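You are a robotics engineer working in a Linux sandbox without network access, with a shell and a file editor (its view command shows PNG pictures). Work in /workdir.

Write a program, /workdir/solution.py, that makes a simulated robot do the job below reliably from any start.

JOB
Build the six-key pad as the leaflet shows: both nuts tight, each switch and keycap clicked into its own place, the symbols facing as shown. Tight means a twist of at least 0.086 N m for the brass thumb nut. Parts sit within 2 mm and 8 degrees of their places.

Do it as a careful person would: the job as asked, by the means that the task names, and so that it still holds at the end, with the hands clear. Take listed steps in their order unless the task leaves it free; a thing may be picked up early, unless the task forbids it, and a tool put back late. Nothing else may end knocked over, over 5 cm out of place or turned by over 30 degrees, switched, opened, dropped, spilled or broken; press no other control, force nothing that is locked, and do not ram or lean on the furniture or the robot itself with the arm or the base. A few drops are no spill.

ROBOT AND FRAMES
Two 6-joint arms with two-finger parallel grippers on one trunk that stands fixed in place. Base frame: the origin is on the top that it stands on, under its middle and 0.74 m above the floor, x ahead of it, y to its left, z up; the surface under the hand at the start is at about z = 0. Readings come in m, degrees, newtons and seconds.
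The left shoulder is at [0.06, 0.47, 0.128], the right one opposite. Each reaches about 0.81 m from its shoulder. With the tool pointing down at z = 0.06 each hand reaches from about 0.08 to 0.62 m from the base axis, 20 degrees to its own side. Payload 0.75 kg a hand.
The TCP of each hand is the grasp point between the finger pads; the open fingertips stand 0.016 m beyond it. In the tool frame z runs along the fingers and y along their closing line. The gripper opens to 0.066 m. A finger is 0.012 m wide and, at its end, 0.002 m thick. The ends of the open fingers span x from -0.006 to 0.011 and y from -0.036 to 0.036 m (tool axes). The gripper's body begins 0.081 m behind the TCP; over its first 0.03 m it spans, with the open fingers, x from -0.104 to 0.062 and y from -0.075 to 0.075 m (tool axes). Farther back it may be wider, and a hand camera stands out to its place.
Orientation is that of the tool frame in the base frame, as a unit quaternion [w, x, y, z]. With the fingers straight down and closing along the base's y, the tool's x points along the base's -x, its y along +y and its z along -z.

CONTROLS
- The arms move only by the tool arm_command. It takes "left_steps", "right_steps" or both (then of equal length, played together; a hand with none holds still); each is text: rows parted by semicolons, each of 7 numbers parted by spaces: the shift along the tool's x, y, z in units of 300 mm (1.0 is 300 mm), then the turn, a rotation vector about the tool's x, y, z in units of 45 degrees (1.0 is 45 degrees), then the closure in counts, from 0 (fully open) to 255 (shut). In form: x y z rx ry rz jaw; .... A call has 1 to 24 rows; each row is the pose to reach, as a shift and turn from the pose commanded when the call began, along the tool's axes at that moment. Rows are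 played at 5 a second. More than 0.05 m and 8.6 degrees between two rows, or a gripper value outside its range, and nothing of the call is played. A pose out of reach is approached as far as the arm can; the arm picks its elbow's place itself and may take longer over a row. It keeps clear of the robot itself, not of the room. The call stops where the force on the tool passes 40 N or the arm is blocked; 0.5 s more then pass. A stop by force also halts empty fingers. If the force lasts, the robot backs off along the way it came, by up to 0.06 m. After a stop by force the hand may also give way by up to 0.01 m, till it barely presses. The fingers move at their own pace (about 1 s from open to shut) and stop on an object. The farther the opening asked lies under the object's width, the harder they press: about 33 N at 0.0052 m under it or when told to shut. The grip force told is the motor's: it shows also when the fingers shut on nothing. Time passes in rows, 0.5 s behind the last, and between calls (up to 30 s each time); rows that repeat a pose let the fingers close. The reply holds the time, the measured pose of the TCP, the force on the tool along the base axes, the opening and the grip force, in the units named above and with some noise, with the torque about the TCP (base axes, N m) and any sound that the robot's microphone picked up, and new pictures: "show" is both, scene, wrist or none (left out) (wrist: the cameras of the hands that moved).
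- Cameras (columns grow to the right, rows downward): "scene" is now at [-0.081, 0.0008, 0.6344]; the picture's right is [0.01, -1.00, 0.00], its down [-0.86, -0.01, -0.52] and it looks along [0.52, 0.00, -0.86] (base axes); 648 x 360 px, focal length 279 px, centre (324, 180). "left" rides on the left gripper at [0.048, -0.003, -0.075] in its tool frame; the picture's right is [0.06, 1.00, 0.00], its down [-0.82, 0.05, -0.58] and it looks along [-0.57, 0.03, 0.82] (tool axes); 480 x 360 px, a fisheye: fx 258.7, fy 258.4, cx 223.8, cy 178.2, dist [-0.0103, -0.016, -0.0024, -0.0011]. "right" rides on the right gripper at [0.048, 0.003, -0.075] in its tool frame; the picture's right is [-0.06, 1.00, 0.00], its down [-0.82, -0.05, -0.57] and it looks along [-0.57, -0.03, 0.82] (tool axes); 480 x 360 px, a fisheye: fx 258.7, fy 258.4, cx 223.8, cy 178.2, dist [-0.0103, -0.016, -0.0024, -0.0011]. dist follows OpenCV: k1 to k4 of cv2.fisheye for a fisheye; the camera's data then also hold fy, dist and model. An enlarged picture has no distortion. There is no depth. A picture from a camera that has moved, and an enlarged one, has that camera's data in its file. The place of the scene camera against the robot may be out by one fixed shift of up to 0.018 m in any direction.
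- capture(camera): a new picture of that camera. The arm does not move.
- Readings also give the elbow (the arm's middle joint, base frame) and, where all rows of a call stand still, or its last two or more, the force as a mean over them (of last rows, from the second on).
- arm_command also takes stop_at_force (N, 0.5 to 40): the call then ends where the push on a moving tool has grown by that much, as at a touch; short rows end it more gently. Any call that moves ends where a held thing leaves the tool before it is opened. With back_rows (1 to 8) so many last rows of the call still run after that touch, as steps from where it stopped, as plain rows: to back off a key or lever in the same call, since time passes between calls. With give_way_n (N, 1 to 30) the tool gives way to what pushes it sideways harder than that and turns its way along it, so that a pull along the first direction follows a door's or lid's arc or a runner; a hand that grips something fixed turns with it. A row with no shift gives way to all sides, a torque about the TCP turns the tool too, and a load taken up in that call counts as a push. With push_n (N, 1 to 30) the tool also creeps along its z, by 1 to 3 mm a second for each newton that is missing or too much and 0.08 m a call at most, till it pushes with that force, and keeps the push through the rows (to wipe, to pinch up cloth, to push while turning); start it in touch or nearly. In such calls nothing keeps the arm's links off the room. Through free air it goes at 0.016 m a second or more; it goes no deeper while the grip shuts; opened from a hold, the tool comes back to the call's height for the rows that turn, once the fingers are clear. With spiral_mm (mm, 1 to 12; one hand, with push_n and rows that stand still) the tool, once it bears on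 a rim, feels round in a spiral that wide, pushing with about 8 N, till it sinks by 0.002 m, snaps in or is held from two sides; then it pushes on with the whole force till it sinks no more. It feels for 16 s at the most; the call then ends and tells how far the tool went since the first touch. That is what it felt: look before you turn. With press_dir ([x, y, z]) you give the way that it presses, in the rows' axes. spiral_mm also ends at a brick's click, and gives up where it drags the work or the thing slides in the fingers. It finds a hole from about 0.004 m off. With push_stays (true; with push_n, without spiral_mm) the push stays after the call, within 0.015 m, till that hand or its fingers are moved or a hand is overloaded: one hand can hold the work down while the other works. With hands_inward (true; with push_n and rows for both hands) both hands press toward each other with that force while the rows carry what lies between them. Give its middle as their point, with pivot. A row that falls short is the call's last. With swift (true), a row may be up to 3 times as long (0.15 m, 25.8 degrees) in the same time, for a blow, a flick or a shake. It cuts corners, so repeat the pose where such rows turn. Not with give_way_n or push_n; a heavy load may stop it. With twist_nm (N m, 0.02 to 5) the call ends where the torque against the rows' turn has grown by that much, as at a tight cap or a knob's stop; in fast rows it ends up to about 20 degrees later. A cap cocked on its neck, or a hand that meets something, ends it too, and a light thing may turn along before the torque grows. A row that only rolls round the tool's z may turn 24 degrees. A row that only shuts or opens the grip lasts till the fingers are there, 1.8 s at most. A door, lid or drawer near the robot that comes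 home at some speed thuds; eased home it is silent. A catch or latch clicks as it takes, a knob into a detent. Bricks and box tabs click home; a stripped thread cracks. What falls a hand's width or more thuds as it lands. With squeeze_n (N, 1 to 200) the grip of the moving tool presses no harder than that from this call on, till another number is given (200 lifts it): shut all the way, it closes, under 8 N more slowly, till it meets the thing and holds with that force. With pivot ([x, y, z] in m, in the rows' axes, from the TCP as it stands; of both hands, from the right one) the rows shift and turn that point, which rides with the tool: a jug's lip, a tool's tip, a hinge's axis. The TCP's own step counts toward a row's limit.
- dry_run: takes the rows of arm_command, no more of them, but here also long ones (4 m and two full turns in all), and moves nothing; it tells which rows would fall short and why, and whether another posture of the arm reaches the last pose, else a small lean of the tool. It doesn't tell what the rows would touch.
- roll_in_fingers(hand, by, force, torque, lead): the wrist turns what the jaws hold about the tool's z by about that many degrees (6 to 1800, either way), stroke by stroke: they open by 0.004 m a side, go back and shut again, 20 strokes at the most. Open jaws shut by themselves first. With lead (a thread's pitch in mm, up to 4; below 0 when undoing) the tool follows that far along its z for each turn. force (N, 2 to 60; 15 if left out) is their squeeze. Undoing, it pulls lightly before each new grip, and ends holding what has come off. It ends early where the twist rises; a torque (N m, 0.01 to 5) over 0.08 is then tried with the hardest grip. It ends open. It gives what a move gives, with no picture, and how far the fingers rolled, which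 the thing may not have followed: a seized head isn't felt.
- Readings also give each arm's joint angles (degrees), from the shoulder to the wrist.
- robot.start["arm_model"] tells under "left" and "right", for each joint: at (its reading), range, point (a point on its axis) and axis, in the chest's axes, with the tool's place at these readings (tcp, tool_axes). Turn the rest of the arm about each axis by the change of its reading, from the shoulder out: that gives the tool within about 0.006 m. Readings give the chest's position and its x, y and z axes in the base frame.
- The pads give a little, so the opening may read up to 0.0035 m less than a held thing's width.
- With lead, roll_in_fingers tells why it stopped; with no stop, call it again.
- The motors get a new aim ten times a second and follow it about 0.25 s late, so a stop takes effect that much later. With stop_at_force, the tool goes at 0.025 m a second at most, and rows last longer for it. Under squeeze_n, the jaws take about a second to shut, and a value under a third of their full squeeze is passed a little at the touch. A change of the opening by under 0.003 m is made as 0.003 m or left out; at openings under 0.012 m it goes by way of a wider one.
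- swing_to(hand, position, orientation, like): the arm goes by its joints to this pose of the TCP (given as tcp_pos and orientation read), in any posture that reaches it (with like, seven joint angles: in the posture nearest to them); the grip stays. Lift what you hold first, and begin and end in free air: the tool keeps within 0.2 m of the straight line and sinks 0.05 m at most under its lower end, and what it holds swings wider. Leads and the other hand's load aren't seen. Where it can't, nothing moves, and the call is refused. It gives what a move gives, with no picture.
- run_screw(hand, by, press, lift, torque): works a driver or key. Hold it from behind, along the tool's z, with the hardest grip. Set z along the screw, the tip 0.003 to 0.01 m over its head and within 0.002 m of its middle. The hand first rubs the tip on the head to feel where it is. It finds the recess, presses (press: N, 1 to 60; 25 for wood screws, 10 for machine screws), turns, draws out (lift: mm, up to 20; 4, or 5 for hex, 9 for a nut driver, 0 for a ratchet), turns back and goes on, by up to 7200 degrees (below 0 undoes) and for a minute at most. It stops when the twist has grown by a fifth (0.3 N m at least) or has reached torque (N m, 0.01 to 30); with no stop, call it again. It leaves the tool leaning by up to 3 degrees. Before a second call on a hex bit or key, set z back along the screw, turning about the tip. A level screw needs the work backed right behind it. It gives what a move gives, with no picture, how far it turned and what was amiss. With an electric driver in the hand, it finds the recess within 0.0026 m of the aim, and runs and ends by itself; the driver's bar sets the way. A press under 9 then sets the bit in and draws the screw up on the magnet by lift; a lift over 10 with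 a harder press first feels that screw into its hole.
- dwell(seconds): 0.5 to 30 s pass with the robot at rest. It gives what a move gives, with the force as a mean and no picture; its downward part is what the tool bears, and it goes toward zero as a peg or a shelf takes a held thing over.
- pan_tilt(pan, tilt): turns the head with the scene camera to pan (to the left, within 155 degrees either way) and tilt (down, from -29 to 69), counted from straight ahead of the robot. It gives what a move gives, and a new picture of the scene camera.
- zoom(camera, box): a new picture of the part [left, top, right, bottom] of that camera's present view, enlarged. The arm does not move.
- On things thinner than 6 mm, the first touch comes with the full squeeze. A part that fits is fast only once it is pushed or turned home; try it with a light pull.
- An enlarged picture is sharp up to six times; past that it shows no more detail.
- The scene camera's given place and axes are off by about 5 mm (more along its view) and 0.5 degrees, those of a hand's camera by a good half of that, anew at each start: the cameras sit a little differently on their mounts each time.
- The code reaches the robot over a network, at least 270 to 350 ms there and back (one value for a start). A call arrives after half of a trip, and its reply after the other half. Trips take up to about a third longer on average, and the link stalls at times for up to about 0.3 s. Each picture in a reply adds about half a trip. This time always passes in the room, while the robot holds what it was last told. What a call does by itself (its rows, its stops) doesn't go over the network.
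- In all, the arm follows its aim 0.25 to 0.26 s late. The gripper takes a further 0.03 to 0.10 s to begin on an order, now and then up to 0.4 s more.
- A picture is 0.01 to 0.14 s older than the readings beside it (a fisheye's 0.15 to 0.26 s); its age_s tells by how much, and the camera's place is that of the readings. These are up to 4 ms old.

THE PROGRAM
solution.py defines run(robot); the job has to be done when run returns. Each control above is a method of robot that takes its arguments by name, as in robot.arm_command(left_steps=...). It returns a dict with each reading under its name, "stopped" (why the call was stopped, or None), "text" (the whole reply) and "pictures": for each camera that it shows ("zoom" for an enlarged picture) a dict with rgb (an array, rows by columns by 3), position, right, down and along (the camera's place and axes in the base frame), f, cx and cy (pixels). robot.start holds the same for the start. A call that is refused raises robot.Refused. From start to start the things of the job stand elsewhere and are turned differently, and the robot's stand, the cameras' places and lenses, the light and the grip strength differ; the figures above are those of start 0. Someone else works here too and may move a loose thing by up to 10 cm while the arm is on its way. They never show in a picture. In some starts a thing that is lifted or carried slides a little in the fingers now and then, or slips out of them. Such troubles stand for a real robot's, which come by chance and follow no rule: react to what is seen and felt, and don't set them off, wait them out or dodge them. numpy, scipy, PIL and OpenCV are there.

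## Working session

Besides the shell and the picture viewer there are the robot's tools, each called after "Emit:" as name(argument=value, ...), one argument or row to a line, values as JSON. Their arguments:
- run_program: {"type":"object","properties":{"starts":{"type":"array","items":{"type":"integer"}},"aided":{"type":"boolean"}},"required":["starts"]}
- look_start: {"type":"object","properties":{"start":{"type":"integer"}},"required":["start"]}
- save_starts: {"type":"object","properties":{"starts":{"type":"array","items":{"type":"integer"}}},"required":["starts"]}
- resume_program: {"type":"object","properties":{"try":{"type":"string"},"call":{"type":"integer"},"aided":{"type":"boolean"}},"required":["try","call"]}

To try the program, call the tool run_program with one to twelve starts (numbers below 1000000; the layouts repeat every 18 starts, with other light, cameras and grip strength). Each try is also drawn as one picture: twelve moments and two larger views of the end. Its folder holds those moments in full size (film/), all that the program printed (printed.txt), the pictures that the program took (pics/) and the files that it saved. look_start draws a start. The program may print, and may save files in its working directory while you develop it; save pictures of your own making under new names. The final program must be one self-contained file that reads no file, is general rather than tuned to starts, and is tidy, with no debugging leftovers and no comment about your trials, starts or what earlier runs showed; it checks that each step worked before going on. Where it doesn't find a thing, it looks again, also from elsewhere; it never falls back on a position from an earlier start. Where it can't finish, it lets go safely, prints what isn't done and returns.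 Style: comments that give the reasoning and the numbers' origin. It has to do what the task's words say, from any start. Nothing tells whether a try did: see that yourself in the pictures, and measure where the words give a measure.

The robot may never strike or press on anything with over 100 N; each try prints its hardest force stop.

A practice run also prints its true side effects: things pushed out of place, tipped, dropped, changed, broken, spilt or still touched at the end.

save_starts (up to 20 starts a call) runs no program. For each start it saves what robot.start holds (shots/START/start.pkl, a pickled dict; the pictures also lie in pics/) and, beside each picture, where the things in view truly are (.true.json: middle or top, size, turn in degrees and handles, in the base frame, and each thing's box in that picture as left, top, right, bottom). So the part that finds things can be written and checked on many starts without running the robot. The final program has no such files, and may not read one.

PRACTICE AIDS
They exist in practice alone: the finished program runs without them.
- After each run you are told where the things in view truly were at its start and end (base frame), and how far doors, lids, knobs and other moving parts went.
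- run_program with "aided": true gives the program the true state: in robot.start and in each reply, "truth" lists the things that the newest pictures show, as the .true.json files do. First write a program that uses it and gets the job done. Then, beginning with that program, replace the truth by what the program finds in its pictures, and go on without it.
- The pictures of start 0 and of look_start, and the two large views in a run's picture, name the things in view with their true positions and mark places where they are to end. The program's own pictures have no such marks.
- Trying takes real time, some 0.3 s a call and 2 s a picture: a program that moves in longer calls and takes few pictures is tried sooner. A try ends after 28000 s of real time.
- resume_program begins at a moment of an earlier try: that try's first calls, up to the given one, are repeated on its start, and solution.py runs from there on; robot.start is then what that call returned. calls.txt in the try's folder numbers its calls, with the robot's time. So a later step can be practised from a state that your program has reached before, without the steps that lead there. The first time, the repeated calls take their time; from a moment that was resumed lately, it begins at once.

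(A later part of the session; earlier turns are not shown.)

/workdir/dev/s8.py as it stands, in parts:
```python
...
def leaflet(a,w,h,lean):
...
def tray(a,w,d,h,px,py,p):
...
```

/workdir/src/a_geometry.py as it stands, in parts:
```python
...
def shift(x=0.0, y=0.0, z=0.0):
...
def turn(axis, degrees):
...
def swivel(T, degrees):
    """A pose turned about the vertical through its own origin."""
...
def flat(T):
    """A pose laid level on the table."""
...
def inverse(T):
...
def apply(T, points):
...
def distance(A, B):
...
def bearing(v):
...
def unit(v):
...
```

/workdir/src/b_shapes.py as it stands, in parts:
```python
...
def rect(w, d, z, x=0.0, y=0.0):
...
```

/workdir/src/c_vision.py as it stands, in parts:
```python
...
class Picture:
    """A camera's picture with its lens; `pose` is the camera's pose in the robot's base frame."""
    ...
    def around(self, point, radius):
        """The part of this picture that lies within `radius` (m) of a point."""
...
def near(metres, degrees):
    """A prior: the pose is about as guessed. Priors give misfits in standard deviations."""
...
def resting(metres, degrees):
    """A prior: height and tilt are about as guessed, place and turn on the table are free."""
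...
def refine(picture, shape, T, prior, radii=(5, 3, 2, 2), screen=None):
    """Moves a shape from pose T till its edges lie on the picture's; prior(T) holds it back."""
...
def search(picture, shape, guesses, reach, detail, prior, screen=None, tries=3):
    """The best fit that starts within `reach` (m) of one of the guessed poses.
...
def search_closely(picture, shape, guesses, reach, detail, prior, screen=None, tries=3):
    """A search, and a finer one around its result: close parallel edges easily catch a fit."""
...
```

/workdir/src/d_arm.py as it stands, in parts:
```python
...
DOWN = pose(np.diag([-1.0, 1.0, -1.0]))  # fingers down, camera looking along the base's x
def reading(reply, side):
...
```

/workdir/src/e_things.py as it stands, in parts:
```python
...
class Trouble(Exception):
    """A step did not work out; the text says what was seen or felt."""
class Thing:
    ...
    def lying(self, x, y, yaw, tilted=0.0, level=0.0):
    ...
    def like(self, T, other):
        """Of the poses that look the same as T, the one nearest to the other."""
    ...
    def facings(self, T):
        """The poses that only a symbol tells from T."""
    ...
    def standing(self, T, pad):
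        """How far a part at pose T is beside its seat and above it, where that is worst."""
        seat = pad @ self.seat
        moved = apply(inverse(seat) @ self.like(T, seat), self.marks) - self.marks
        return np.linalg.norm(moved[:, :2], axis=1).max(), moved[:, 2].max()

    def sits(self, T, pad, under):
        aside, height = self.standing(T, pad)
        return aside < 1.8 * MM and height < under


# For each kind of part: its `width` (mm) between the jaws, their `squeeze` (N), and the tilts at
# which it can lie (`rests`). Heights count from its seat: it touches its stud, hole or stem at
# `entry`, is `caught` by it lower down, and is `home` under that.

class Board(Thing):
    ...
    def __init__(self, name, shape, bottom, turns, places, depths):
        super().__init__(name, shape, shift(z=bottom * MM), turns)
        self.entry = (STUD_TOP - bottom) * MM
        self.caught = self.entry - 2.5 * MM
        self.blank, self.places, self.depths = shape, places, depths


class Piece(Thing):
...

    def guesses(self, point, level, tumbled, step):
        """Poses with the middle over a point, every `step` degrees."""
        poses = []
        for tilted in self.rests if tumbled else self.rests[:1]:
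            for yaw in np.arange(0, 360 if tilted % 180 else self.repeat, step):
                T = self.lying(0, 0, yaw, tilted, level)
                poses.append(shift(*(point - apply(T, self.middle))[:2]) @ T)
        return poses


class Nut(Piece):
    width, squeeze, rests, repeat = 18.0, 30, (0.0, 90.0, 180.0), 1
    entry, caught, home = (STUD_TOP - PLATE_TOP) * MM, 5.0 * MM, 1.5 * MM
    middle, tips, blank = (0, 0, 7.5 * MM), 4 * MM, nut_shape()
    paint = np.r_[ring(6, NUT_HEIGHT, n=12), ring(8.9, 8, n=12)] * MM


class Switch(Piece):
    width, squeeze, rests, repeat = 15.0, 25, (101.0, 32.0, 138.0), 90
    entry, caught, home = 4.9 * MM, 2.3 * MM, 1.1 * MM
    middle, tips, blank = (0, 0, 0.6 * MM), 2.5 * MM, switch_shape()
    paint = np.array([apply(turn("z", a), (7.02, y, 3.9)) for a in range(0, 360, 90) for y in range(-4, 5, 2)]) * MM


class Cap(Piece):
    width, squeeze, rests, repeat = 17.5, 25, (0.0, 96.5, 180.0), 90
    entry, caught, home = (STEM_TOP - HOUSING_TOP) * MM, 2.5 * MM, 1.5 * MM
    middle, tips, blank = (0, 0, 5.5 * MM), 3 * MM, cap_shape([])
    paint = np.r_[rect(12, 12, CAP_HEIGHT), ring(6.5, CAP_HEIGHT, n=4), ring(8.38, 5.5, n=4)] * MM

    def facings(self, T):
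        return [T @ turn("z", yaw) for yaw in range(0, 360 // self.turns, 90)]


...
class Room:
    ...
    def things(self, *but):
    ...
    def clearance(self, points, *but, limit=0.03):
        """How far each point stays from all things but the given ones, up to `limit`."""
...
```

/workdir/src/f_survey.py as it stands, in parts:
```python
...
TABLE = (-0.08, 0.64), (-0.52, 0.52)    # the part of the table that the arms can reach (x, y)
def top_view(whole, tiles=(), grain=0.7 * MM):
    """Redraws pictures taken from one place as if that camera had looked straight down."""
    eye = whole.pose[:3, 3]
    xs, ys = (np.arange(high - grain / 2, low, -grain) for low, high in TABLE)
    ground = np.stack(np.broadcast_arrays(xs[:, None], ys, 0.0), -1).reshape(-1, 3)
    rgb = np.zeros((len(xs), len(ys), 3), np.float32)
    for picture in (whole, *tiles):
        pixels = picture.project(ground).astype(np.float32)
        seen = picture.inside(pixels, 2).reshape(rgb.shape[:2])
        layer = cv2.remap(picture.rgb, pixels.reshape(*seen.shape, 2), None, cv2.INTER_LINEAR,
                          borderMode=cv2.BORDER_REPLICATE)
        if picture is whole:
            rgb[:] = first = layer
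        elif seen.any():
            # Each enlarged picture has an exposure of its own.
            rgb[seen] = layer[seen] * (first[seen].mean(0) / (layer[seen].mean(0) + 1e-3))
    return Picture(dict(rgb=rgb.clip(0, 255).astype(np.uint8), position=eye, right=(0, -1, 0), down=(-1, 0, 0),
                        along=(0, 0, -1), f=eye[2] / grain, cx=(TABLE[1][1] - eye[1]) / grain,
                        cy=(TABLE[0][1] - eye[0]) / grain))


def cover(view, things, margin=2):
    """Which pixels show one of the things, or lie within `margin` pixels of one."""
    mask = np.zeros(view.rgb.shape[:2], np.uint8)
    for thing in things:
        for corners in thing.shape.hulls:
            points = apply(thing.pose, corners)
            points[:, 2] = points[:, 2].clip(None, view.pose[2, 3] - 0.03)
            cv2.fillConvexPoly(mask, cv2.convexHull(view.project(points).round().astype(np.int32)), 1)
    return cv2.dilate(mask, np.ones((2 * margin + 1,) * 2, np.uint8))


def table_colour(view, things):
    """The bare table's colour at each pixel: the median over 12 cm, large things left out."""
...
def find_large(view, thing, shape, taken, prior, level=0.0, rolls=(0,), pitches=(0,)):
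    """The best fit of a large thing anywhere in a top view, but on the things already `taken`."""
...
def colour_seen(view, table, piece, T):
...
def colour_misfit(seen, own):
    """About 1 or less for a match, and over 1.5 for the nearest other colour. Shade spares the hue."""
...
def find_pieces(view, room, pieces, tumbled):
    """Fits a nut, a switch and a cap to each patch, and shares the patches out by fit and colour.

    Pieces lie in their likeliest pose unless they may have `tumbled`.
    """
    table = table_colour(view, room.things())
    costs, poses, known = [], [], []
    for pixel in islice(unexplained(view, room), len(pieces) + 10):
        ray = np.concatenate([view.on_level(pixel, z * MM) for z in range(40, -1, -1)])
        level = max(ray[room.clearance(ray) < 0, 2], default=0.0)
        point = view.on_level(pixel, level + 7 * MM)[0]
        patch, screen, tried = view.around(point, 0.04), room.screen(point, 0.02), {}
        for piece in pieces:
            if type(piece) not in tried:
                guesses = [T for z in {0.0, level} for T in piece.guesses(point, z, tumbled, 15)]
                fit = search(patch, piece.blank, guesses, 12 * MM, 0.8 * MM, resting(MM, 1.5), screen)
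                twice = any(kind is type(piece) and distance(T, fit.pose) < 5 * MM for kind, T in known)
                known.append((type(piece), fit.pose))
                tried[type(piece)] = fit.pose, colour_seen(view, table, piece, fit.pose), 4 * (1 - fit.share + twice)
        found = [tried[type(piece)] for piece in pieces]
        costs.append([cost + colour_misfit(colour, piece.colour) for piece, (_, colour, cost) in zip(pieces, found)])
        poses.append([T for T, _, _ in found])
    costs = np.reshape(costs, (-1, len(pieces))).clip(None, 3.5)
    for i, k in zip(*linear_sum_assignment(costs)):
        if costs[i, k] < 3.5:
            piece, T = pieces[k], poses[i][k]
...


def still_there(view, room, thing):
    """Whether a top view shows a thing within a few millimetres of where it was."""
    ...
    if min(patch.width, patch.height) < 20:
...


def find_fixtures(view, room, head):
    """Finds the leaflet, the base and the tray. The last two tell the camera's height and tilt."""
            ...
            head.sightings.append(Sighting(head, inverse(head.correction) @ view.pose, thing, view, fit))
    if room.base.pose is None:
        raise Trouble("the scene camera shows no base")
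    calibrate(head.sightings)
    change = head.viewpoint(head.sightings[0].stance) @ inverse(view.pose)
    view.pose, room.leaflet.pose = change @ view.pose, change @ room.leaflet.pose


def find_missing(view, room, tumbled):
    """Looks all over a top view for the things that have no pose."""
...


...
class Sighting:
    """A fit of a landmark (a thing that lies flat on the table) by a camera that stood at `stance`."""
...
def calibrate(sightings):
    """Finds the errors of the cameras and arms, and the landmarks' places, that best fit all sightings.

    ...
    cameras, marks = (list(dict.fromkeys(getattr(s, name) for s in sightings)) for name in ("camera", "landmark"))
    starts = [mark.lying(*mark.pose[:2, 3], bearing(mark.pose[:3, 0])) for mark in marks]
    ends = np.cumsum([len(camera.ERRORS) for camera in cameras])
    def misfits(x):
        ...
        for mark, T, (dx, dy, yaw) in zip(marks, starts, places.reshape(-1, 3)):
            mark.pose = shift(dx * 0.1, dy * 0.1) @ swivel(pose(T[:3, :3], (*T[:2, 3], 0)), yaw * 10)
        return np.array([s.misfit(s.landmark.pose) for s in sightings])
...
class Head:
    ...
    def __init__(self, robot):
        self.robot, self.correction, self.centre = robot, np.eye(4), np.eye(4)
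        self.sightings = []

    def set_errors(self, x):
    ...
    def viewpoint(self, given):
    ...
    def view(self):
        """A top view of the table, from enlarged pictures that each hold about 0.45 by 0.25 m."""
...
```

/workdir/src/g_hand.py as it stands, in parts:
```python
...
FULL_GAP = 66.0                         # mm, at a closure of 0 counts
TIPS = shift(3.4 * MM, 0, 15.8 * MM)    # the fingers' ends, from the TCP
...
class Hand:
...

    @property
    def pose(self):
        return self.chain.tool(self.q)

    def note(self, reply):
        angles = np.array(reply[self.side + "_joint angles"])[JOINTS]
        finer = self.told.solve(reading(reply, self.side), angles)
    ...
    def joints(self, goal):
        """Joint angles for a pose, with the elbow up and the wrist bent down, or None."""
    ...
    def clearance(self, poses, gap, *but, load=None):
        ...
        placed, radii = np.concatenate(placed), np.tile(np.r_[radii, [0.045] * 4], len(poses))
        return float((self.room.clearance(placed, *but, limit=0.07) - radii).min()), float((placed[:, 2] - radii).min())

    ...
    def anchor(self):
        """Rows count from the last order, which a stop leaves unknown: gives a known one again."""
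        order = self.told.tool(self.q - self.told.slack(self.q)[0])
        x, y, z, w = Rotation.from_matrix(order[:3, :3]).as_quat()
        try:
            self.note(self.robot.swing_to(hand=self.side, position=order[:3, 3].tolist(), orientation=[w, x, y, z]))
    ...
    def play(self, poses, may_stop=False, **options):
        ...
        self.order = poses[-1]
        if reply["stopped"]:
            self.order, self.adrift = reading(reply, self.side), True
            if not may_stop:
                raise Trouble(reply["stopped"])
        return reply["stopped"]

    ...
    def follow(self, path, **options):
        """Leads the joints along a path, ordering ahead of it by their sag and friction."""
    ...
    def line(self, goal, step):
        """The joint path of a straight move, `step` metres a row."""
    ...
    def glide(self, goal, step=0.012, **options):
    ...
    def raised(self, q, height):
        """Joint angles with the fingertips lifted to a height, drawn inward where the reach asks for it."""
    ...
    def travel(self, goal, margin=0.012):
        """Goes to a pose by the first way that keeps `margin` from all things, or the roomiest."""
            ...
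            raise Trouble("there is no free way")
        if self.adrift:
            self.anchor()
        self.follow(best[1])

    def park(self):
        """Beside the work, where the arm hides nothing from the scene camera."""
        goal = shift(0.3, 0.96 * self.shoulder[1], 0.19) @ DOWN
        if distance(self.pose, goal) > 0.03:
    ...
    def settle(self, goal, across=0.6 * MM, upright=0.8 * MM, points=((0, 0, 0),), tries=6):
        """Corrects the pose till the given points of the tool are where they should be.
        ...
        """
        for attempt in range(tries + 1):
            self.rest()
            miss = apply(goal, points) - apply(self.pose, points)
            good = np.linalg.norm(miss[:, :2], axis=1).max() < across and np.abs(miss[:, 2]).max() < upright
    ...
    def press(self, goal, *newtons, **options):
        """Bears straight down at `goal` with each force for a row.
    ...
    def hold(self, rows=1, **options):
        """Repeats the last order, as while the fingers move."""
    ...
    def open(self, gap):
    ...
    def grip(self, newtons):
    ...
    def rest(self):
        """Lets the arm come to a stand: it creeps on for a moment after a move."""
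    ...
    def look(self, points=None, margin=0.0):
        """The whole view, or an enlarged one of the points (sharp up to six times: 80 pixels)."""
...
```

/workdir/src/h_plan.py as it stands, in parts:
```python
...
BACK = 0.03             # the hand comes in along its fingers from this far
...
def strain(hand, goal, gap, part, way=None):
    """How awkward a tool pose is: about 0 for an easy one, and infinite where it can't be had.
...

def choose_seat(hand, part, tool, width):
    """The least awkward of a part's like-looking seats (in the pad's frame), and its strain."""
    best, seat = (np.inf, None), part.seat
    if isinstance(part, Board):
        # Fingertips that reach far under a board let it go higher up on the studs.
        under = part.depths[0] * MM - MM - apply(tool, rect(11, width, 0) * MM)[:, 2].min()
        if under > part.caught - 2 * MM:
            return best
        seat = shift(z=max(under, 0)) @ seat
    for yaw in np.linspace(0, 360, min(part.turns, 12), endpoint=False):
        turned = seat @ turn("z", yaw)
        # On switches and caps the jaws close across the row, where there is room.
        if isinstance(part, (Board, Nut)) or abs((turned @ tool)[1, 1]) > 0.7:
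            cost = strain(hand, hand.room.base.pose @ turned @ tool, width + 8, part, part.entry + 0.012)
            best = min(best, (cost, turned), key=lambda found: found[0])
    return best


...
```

```bash
cd /workdir/src && python - <<'EOF'
def sub(f,a,b):
    s=open(f).read(); assert s.count(a)==1,(f,a,s.count(a)); open(f,'w').write(s.replace(a,b))
# things
sub('e_things.py','''        seat = pad @ self.seat
        moved = apply(inverse(seat) @ self.like(T, seat), self.marks) - self.marks
''','''        seat = pad @ self.seat
        T = min((self.like(facing, seat) for facing in self.facings(T)), key=partial(angle, seat))
        moved = apply(inverse(seat) @ T, self.marks) - self.marks
''')
sub('e_things.py','return aside < 1.8 * MM and','return aside < 1.5 * MM and')
sub('e_things.py','''# which it can lie (`rests`). Heights count from its seat: it touches its stud, hole or stem at
# `entry`, is `caught` by it lower down, and is `home` under that.''','''# which it can lie (`rests`). Heights count from its seat: it meets its stud, hole or stem at `entry`
# and is lowered freely to `landing`; under `caught` it has gone in, and under `home` it is all the way.''')
sub('e_things.py','self.caught = self.entry - 2.5 * MM','self.landing, self.caught = self.entry - 5 * MM, self.entry - 2.5 * MM')
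sub('e_things.py','entry, caught, home = (STUD_TOP - PLATE_TOP) * MM, 5.0 * MM, 1.5 * MM','entry, landing, caught, home = np.array([STUD_TOP - PLATE_TOP, 4.6, 6.2, 1.5]) * MM')
sub('e_things.py','entry, caught, home = 4.9 * MM, 2.3 * MM, 1.1 * MM','entry, landing, caught, home = np.array([4.9, 4.0, 2.3, 1.1]) * MM')
sub('e_things.py','entry, caught, home = (STEM_TOP - HOUSING_TOP) * MM, 2.5 * MM, 1.5 * MM','entry, landing, caught, home = np.array([STEM_TOP - HOUSING_TOP, 1.5, 2.5, 1.5]) * MM')
sub('e_things.py','''    def guesses(self, point, level, tumbled, step):
        """Poses with the middle over a point, every `step` degrees."""
        poses = []
        for tilted in self.rests if tumbled else self.rests[:1]:
            for yaw in np.arange(0, 360 if tilted % 180 else self.repeat, step):''','''    def guesses(self, point, level, tilts):
        """Poses on a level at these tilts, turned every way, with the middle over a point."""
        poses = []
        for tilted in tilts:
            for yaw in range(0, 360 if tilted % 180 else self.repeat, 15):''')
sub('f_survey.py','''                guesses = [T for z in {0.0, level} for T in piece.guesses(point, z, tumbled, 15)]''','''                tilts = piece.rests if tumbled else piece.rests[:1]
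                guesses = [T for z in {0.0, level} for T in piece.guesses(point, z, tilts)]''')
# blind pixels
sub('f_survey.py','''            rgb[:] = first = layer
''','''            rgb[:] = first = layer
            blind = ~seen
''')
sub('f_survey.py','''    return Picture(dict(rgb=rgb.clip(0, 255).astype(np.uint8), position=eye, right=(0, -1, 0), down=(-1, 0, 0),
                        along=(0, 0, -1), f=eye[2] / grain, cx=(TABLE[1][1] - eye[1]) / grain,
                        cy=(TABLE[0][1] - eye[0]) / grain))
''','''    view = Picture(dict(rgb=rgb.clip(0, 255).astype(np.uint8), position=eye, right=(0, -1, 0), down=(-1, 0, 0),
                        along=(0, 0, -1), f=eye[2] / grain, cx=(TABLE[1][1] - eye[1]) / grain,
                        cy=(TABLE[0][1] - eye[0]) / grain))
    view.blind = blind.astype(np.uint8)
    return view
''')
sub('f_survey.py','''    """Which pixels show one of the things, or lie within `margin` pixels of one."""
    mask = np.zeros(view.rgb.shape[:2], np.uint8)''','''    """Which pixels of a top view show one of the things or nothing, or lie within `margin` of those."""
    mask = view.blind.copy()''')
s=open('f_survey.py').read()
i=s.index('def still_there'); j=s.index('def find_fixtures')
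s=s[:i]+'''def find_again(view, room, thing):
    """The pose of a thing that a top view shows within a few millimetres of where it was, or None."""
    shape, own = thing.shape, []
    if thing is room.base:
        shape, own = room.pad(), [part for part in room.parts if part.mounted]
    point = thing.pose[:3, 3]
    patch = view.around(point, shape.radius + 0.02)
    if min(patch.width, patch.height) < 20:
        return None
    prior = near(3 * MM, 3) if thing in room.parts else resting(0.5 * MM, 0.2)
    fit = search(patch, shape, [thing.pose], 5 * MM, MM, prior, room.screen(point, shape.radius, thing, *own))
    if isinstance(thing, Piece):
        colour = colour_seen(view, table_colour(view, room.things()), thing, fit.pose)
        if colour_misfit(colour, thing.colour) > 2:
            return None
    return fit.pose if fit.share > 0.55 else None


'''+s[j:]
i=s.index('def find_fixtures'); j=s.index('def find_missing')
s=s[:i]+'''def find_leaflet(view, room):
    guesses = [shift(0.48) @ turn("z", yaw) for yaw in range(-30, 31, 2)]
    room.leaflet.pose = search(view, room.leaflet.shape, guesses, 0.2, 3 * MM, resting(6 * MM, 0.5)).pose


def find_landmarks(view, room, head):
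    """Finds the base and the tray, which tell the scene camera's height and tilt, and their sightings."""
    room.base.pose = room.tray.pose = None
    find_leaflet(view, room)
    sightings, stance = [], inverse(head.correction) @ view.pose
    for thing in (room.base, room.tray):
        fit = find_large(view, thing, thing.shape, room.things(), resting(10 * MM, 1))
        if fit.share > 0.55:
            thing.pose = fit.pose
            sightings.append(Sighting(head, stance, thing, view, fit))
    if room.base.pose is None:
        raise Trouble("the scene camera shows no base")
    calibrate(sightings)
    view.pose = head.viewpoint(stance)
    find_leaflet(view, room)
    return sightings


'''+s[j:]
open('f_survey.py','w').write(s)
sub('f_survey.py','''    if room.base.pose is None:
        loose = [thing for thing in room.things() if not thing.mounted]
        fit = find_large(view, room.base, room.pad(), loose, resting(MM, 0.3))
        room.base.pose = fit.pose if fit.share > 0.55 else None
''','''    for thing, shape in ((room.base, room.pad()), (room.tray, room.tray.shape)):
        if thing.pose is None:
            fit = find_large(view, thing, shape, [t for t in room.things() if not t.mounted], resting(MM, 0.3))
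            thing.pose = flat(fit.pose) if fit.share > 0.55 else None
''')
sub('f_survey.py','''    starts = [mark.lying(*mark.pose[:2, 3], bearing(mark.pose[:3, 0])) for mark in marks]''','''    starts = [flat(mark.pose) for mark in marks]''')
sub('f_survey.py','swivel(pose(T[:3, :3], (*T[:2, 3], 0)), yaw * 10)','swivel(T, yaw * 10)')
sub('f_survey.py','''        self.sightings = []
''','')
# hand
sub('g_hand.py','''        if reply["stopped"]:
            self.order, self.adrift = reading(reply, self.side), True
            if not may_stop:
                raise Trouble(reply["stopped"])
''','''        if reply["stopped"] or "push_n" in options:
            self.order, self.adrift = reading(reply, self.side), True
        if reply["stopped"] and not may_stop:
            raise Trouble(reply["stopped"])
''')
sub('g_hand.py','''        """Rows count from the last order, which a stop leaves unknown: gives a known one again."""
''','''        """Rows count from the last order, which a stop leaves unknown: gives a known one again."""
        if not self.adrift:
            return
''')
sub('g_hand.py','''        if self.adrift:
            self.anchor()
        self.follow(best[1])
''','''        self.anchor()
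        self.follow(best[1])

    def lift(self, metres):
        self.follow(np.linspace(self.q, self.raised(self.q, self.pose[2, 3] + metres), 5)[1:])
''')
sub('g_hand.py','''        for attempt in range(tries + 1):
            self.rest()
''','''        self.anchor()
        for attempt in range(tries + 1):
            self.rest()
''')
sub('g_hand.py','limit=0.07) - radii','limit=0.09) - radii')
sub('g_hand.py','''    def note(self, reply):''','''    @property
    def spin(self):
        """The last joint's angle, counted the way that drives a nut down."""
        return self.q[5] * np.sign(self.told.axes[5] @ self.told.home[:3, 2])

    def note(self, reply):''')
# plan
sub('h_plan.py','''def choose_seat(hand, part, tool, width):
    """The least awkward of a part's like-looking seats (in the pad's frame), and its strain."""
    best, seat = (np.inf, None), part.seat
    if isinstance(part, Board):
        # Fingertips that reach far under a board let it go higher up on the studs.
        under = part.depths[0] * MM - MM - apply(tool, rect(11, width, 0) * MM)[:, 2].min()
        if under > part.caught - 2 * MM:
            return best
        seat = shift(z=max(under, 0)) @ seat
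    for yaw in np.linspace(0, 360, min(part.turns, 12), endpoint=False):
        turned = seat @ turn("z", yaw)
        # On switches and caps the jaws close across the row, where there is room.
        if isinstance(part, (Board, Nut)) or abs((turned @ tool)[1, 1]) > 0.7:
            cost = strain(hand, hand.room.base.pose @ turned @ tool, width + 8, part, part.entry + 0.012)
            best = min(best, (cost, turned), key=lambda found: found[0])
    return best
''','''def release_height(part, tool, width):
    """Fingertips that reach far under a board have to let it go higher up on the studs."""
    if not isinstance(part, Board):
        return 0.0
    return max(0.0, (part.depths[0] - 1) * MM - apply(tool, rect(11, width, 0) * MM)[:, 2].min())


def choose_seat(hand, part, tool, width):
    """The strain at the least awkward of a part's like-looking seats, and that seat in the pad's frame."""
    best, height = (np.inf, None), release_height(part, tool, width)
    if height > part.landing:
        return best
    for yaw in np.linspace(0, 360, min(part.turns, 12), endpoint=False):
        seat = part.seat @ turn("z", yaw)
        # On switches and caps the jaws close across the row, where there is room.
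        if isinstance(part, (Board, Nut)) or abs((seat @ tool)[1, 1]) > 0.7:
            cost = strain(hand, shift(z=height) @ hand.room.base.pose @ seat @ tool, width + 8, part, part.entry + 0.012)
            best = min(best, (cost, seat), key=lambda found: found[0])
    return best
''')
EOF
cat > i_sight.py <<'EOF'
from h_plan import *


# ---------------------------------------------------------------- looking closely with a hand's camera

# Shares of a model's edges that a picture confirms: right fits have 0.7 to 1, wrong ones up to 0.5.
GOOD, FAIR = 0.68, 0.52


def vantages(hand, point, turns, aims, margin):
    """For each turn of the hand (yaw, pitch, roll), a free pose from which its camera sees a point.

    Each aim is a distance, and how far ahead of the fingers' direction the point lies (as a sine).
    """
    for yaw, pitch, roll in turns:
        R = turn("z", bearing(point - hand.shoulder) + yaw) @ DOWN @ turn("y", pitch) @ turn("x", roll)
        for span, ahead in aims:
            goal = shift(*point - apply(R, hand.camera[:3, 3] + span * unit(np.array([-ahead, 0, 0.9])))) @ R
            if hand.joints(goal) is not None and min(hand.clearance([goal], FULL_GAP)) > margin:
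                yield goal
                break


def sight_landmark(hand, sightings):
    """Looks at the bare base from all round, and calibrates the arm by what it sees."""
    base, own = hand.room.base, 0
    turns = ((0, 0, 0), (-45, 10, -15), (-100, -10, 15), (-150, 0, 0), (0, -15, 0), (45, -15, 15), (100, 10, -15),
             (150, 0, 10), (20, 20, 0), (-20, 20, 20))
    aims = ((0.18, 0.42), (0.22, 0.42), (0.26, 0.3), (0.26, 0.6), (0.3, 0.8))
    for goal in vantages(hand, apply(base.pose, (0, 0, DECK_Z * MM)), turns, aims, 0.025):
        hand.travel(goal, 0.025)
        picture = hand.look(apply(base.pose, base.shape.corners), 0.03 if own < 3 else 0.015)
        # At first the hand may be off by 12 degrees and some centimetres.
        yaws, heights, reach = (range(-12, 13, 3), (-0.015, 0, 0.015), 0.04) if own < 3 else ((-3, 0, 3), (0,), 0.015)
        guesses = [shift(z=z) @ swivel(base.pose, yaw) for yaw in yaws for z in heights]
        fit = search_closely(picture, base.shape, guesses, reach, 2.5 * MM, near(0.03, 10),
                             hand.screen(base.pose[:3, 3], 0.1, base), 5)
        if fit.share > FAIR:
            own += 1
            sightings.append(Sighting(hand, hand.q, base, picture, fit))
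            calibrate(sightings)
        if own == 8:
            break
    if own < 2:
        raise Trouble(f"the {hand.side} camera does not find the base")


def best_fit(picture, shape, stages, screen):
    """Searches in stages, each of guesses, reach and prior, till a fit is good. None if none is fair."""
    best = None
    for guesses, reach, prior in stages:
        fit = search_closely(picture, shape, guesses, reach, max(0.7 * MM, shape.radius / 80), prior, screen)
        best = fit if best is None or fit.share > best.share + 0.03 else best
        if best.share > GOOD:
            break
    return best if best.share > FAIR else None


def read_symbol(picture, part, T, screen):
    """Of the poses that only a symbol tells from T, the one that the picture shows."""
    fits = [refine(picture, part.shape, facing, partial(near(0.3 * MM, 1), facing), (4, 2), screen)
            for facing in part.facings(T)]
    return max(fits, key=lambda fit: fit.share).pose if len(fits) > 1 else T


def sight_loose(hand, part, reach):
    """Finds a part that lies within `reach` of where it was, though maybe on another side."""
    T = part.pose
    picture = hand.look(apply(T, part.shape.corners), reach + 2 * MM)
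    screen = hand.screen(T[:3, 3], part.shape.radius, part)
    if isinstance(part, Board):
        stages = [([shift(z=z * MM) @ swivel(T, yaw) @ turn("x", roll) for z in (-4, 0, 4) for yaw in yaws for roll in rolls],
                   reach, near(5 * MM, 5)) for yaws, rolls in (((-2, 0, 2), (0,)), (range(-8, 9, 2), (-12, 0, 12)))]
    else:
        middle, level = apply(T, part.middle), apply(T, part.shape.corners)[:, 2].min()
        stages = [([swivel(T, yaw) for yaw in (-10, 0, 10)], reach, resting(1.5 * MM, 2)),
                  (part.guesses(middle, level, part.rests), reach + 4 * MM, resting(2 * MM, 3)),
                  (part.guesses(middle, level, range(0, 180, 15)), reach + 4 * MM, near(6 * MM, 15))]
    fit = best_fit(picture, part.blank, stages, screen)
    if fit is None:
        raise Trouble("it is not where it was last seen")
    part.pose = read_symbol(picture, part, fit.pose, screen)


def sight_held(hand, picture=None):
    """Finds how the held part sits in the fingers; it can slide, and turn about the closing line."""
    part, T = hand.held, hand.pose @ hand.grasp
    picture = picture or hand.look(apply(T, part.shape.corners), 5 * MM)
    step = 3 if isinstance(part, Board) else 10

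    def turned(steps):
        return [hand.pose @ shift(z=-2 * MM) @ turn("y", step * i) @ shift(z=2 * MM) @ hand.grasp for i in steps]

    stages = [(turned((-1, 0, 1)), 3 * MM, near(3 * MM, 8)), (turned(range(-9, 10)), 8 * MM, near(5 * MM, 12))]
    fit = best_fit(picture, part.blank, stages, hand.screen(T[:3, 3], part.shape.radius, part))
    if fit is None:
        raise Trouble("it does not show between the fingers")
    hand.grasp = inverse(hand.pose) @ part.like(fit.pose, T) if isinstance(part, Nut) else inverse(hand.pose) @ fit.pose
    part.pose = hand.pose @ hand.grasp


def sight_pad(hand, picture, part):
    """The pad's pose as it shows around a part's seat; the base slides at a touch."""
    room = hand.room
    seat = room.base.pose @ part.seat
    screen = hand.screen(seat[:3, 3], part.shape.radius + 0.02, room.base, *(p for p in room.parts if p.mounted))
    # The reach stays under half of the keys' pitch, since they all look alike.
    stages = [([swivel(seat, yaw) @ inverse(part.seat) for yaw in yaws], reach, resting(1.5 * MM, 0.4))
              for yaws, reach in (((0,), 3 * MM), (range(-15, 16, 3), 9 * MM))]
    fit = best_fit(picture, room.pad(), stages, screen)
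    if fit is None:
        raise Trouble("the pad is not where it was last seen")
    room.base.pose = flat(fit.pose)
    return fit.pose


def sight_both(hand):
    """Finds the held part and the pad in one picture, so that the camera's errors cancel."""
    part = hand.held
    points = [apply(T, part.shape.corners) for T in (hand.pose @ hand.grasp, hand.room.base.pose @ part.seat)]
    picture = hand.look(np.concatenate(points), 12 * MM)
    sight_held(hand, picture)
    return sight_pad(hand, picture, part)


def sight_seated(hand, part):
    """Finds a part on or just over its seat, and the pad in the same picture; returns the pad's pose."""
    part.mounted, part.pose = False, hand.room.base.pose @ part.seat
    picture = hand.look(apply(part.pose, part.shape.corners), 15 * MM)
    pad = sight_pad(hand, picture, part)
    guesses = [shift(z=z) @ pad @ part.seat for z in np.linspace(0, part.entry, 3)]
    screen = hand.screen(part.pose[:3, 3], part.shape.radius, part)
    fit = best_fit(picture, part.blank, [(guesses[:1], 2 * MM, near(2 * MM, 3)), (guesses, 5 * MM, near(4 * MM, 8))], screen)
    if fit is None:
        raise Trouble("it does not show at its seat")
    part.pose = read_symbol(picture, part, fit.pose, screen)
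    return pad
EOF
cat > j_skills.py <<'EOF'
from i_sight import *


# ---------------------------------------------------------------- taking, laying down and mounting parts

TWIST = 0.12            # N m: well over the 0.086 asked for, and under the 0.22 at which the pads slip
NUT_GAP = 26.0          # mm: the open jaws pass round a nut with 4 mm to spare


def pinch(grasp, part):
    """From BACK over a part: looks once more from close by, goes round it and shuts the jaws."""
    hand = grasp.hand
    hand.glide(part.pose @ grasp.tool @ shift(z=-0.014))
    sight_loose(hand, part, 4 * MM)
    goal = part.pose @ grasp.tool
    hand.glide(goal @ shift(z=-MM), 5 * MM)
    hand.settle(goal, 0.7 * MM, 0.7 * MM)
    if distance(hand.pose, goal) > 2.5 * MM:
        raise Trouble("the fingers do not get round it")
    close_on(hand, part, inverse(grasp.tool), grasp.width)


def close_on(hand, part, grasp, width):
    hand.grip(part.squeeze)
    if not width - 4 < hand.gap < width + 2.5:      # the pads give by up to 3.5 mm
        raise Trouble(f"the jaws shut to {hand.gap:.1f} mm")
    hand.held, hand.grasp = part, grasp


def let_go(hand, gap):
    """Eases off any push, and opens."""
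    hand.held.pose = hand.pose @ hand.grasp
    hand.glide(hand.pose)
    hand.open(gap)


def put_down(hand, T):
    """Lays the held part down at pose T, from 0.6 mm over the table."""
    part = hand.held
    hand.travel(shift(z=0.02) @ T @ inverse(hand.grasp))
    sight_held(hand)
    goal = shift(z=0.6 * MM) @ T @ inverse(hand.grasp)
    hand.glide(shift(z=2 * MM) @ goal, 5 * MM)
    hand.settle(goal, 3 * MM, 0.6 * MM, [hand.grasp[:3, 3]], tries=3)
    part.pose = shift(*apply(hand.pose, hand.grasp[:3, 3])[:2] - T[:2, 3]) @ T
    hand.open(hand.gap + 10)
    hand.glide(hand.pose @ shift(z=-BACK))


def free_roll(hand, nut, goal):
    """The widest range of the hand's spin at a pose in which its bracket meets nothing."""
    q, sense = hand.joints(goal), np.sign(hand.told.axes[5] @ hand.told.home[:3, 2])
    widest = run = []
    for spin in range(-165, 166, 10) if q is not None else ():
        free = hand.clearance([hand.chain.tool(np.r_[q[:5], spin * sense])], NUT_GAP, nut)[0] > 1.5 * MM
        run = run + [spin] if free else []
        widest = max(widest, run, key=len)
    if len(widest) < 8:
        raise Trouble("there is no room to turn it")
    return widest[0], widest[-1], q[5] * sense


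def insert(hand, seat):
    """Brings the held part over a seat (in the pad's frame), and lowers it till it has gone in."""
    part, pad = hand.held, hand.room.base.pose

    def over(height):
        return shift(z=height) @ pad @ seat @ inverse(hand.grasp)

    if isinstance(part, Nut):       # the first stroke is to be a whole one
        first, _, spin = free_roll(hand, part, over(0))
        seat = seat @ turn("z", spin - first)
    hand.travel(over(part.entry + 0.012))
    pad = sight_both(hand)
    for _ in range(5):
        hand.glide(over(part.entry + 3 * MM), 5 * MM)
        pad = sight_both(hand)
        hand.settle(over(part.entry + 1.5 * MM), 0.5 * MM, MM, apply(hand.grasp, part.marks), tries=8)
        hand.glide(over(part.landing), 1.5 * MM)
        if isinstance(part, Switch):
            # Its hole leaves 0.15 mm a side, which is finer than the arm: it feels its way in.
            hand.hold(2, may_stop=True, push_n=18, spiral_mm=2)
        elif isinstance(part, Piece):
            hand.press(over(part.landing), 3, 6, 6)
        pad = sight_both(hand)
        if clicked(hand) or part.sits(part.pose, pad, part.caught):
            return pad
    raise Trouble("it does not go in")


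def clicked(hand):
    return "snap" in hand.heard or "click" in hand.heard


def lower_board(hand, pad):
    board = hand.held
    height = release_height(board, inverse(hand.grasp), hand.gap) + 0.5 * MM
    hand.glide(shift(z=height - board.standing(board.pose, pad)[1]) @ hand.pose, 2 * MM)


def click_home(hand):
    """Presses harder and harder till it clicks; the robot itself stops at 40 N."""
    here = hand.pose
    for force in (10, 14, 18, 22, 26, 30, 34, 38, 42):
        if clicked(hand) or hand.press(here, force - 2, force, force, may_stop=True):
            break
    return clicked(hand)


def stroke(hand, degrees, step):
    """Turns the held nut by up to so many degrees; tells whether the twist ended that."""
    # Pressed down, the base stays put; left free, it turns along at about 0.08 N m.
    hand.press(hand.pose, 6, 12, 12)
    for _ in range(int(np.ceil(degrees / 110))):
        stopped = hand.roll(degrees / np.ceil(degrees / 110), step, twist_nm=TWIST, may_stop=True)
        if stopped and "torque" not in stopped:
            raise Trouble(stopped)
        if stopped:
            return True
    return False


def tighten(hand, pad):
    """Runs the held nut down, some seven turns, till two strokes in a row end on the twist."""
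    nut = hand.held
    first, last, _ = free_roll(hand, nut, hand.pose)
    met = False
    for _ in range(30):
        height, begun = nut.standing(nut.pose, pad)[1], hand.spin
        # A stop comes a quarter of a second late, so the last turns are slow ones.
        was, met = met, stroke(hand, last - begun, 5 if height < 2 * MM else 15)
        if was and met and hand.spin - begun < 60 and height < nut.home:
            return
        let_go(hand, NUT_GAP)
        hand.anchor()
        hand.roll(first - hand.spin)
        pad = sight_seated(hand, nut)
        if not nut.sits(nut.pose, pad, nut.caught):
            raise Trouble("it has come off its stud")
        nut.pose = shift(*nut.pose[:3, 3]) @ turn("z", bearing(-hand.pose[:3, 0]))
        tool = shift(-TIPS[0, 3], 0, nut.tips) @ DOWN
        hand.settle(nut.pose @ tool, 0.6 * MM, MM)
        close_on(hand, nut, inverse(tool), nut.width)
    raise Trouble("it does not get tight")


def fasten(hand, pad):
    """Drives home the held part that has gone in, lets it go, and looks whether it stays there."""
    part = hand.held
    if isinstance(part, Board):
        lower_board(hand, pad)
    elif isinstance(part, Nut):
        tighten(hand, pad)
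    elif not click_home(hand):
        raise Trouble("it does not click")
    let_go(hand, hand.gap + 9)
    hand.lift(0.025)
    part.mounted = part.sits_home = True
EOF
```

```text
(no output)
```

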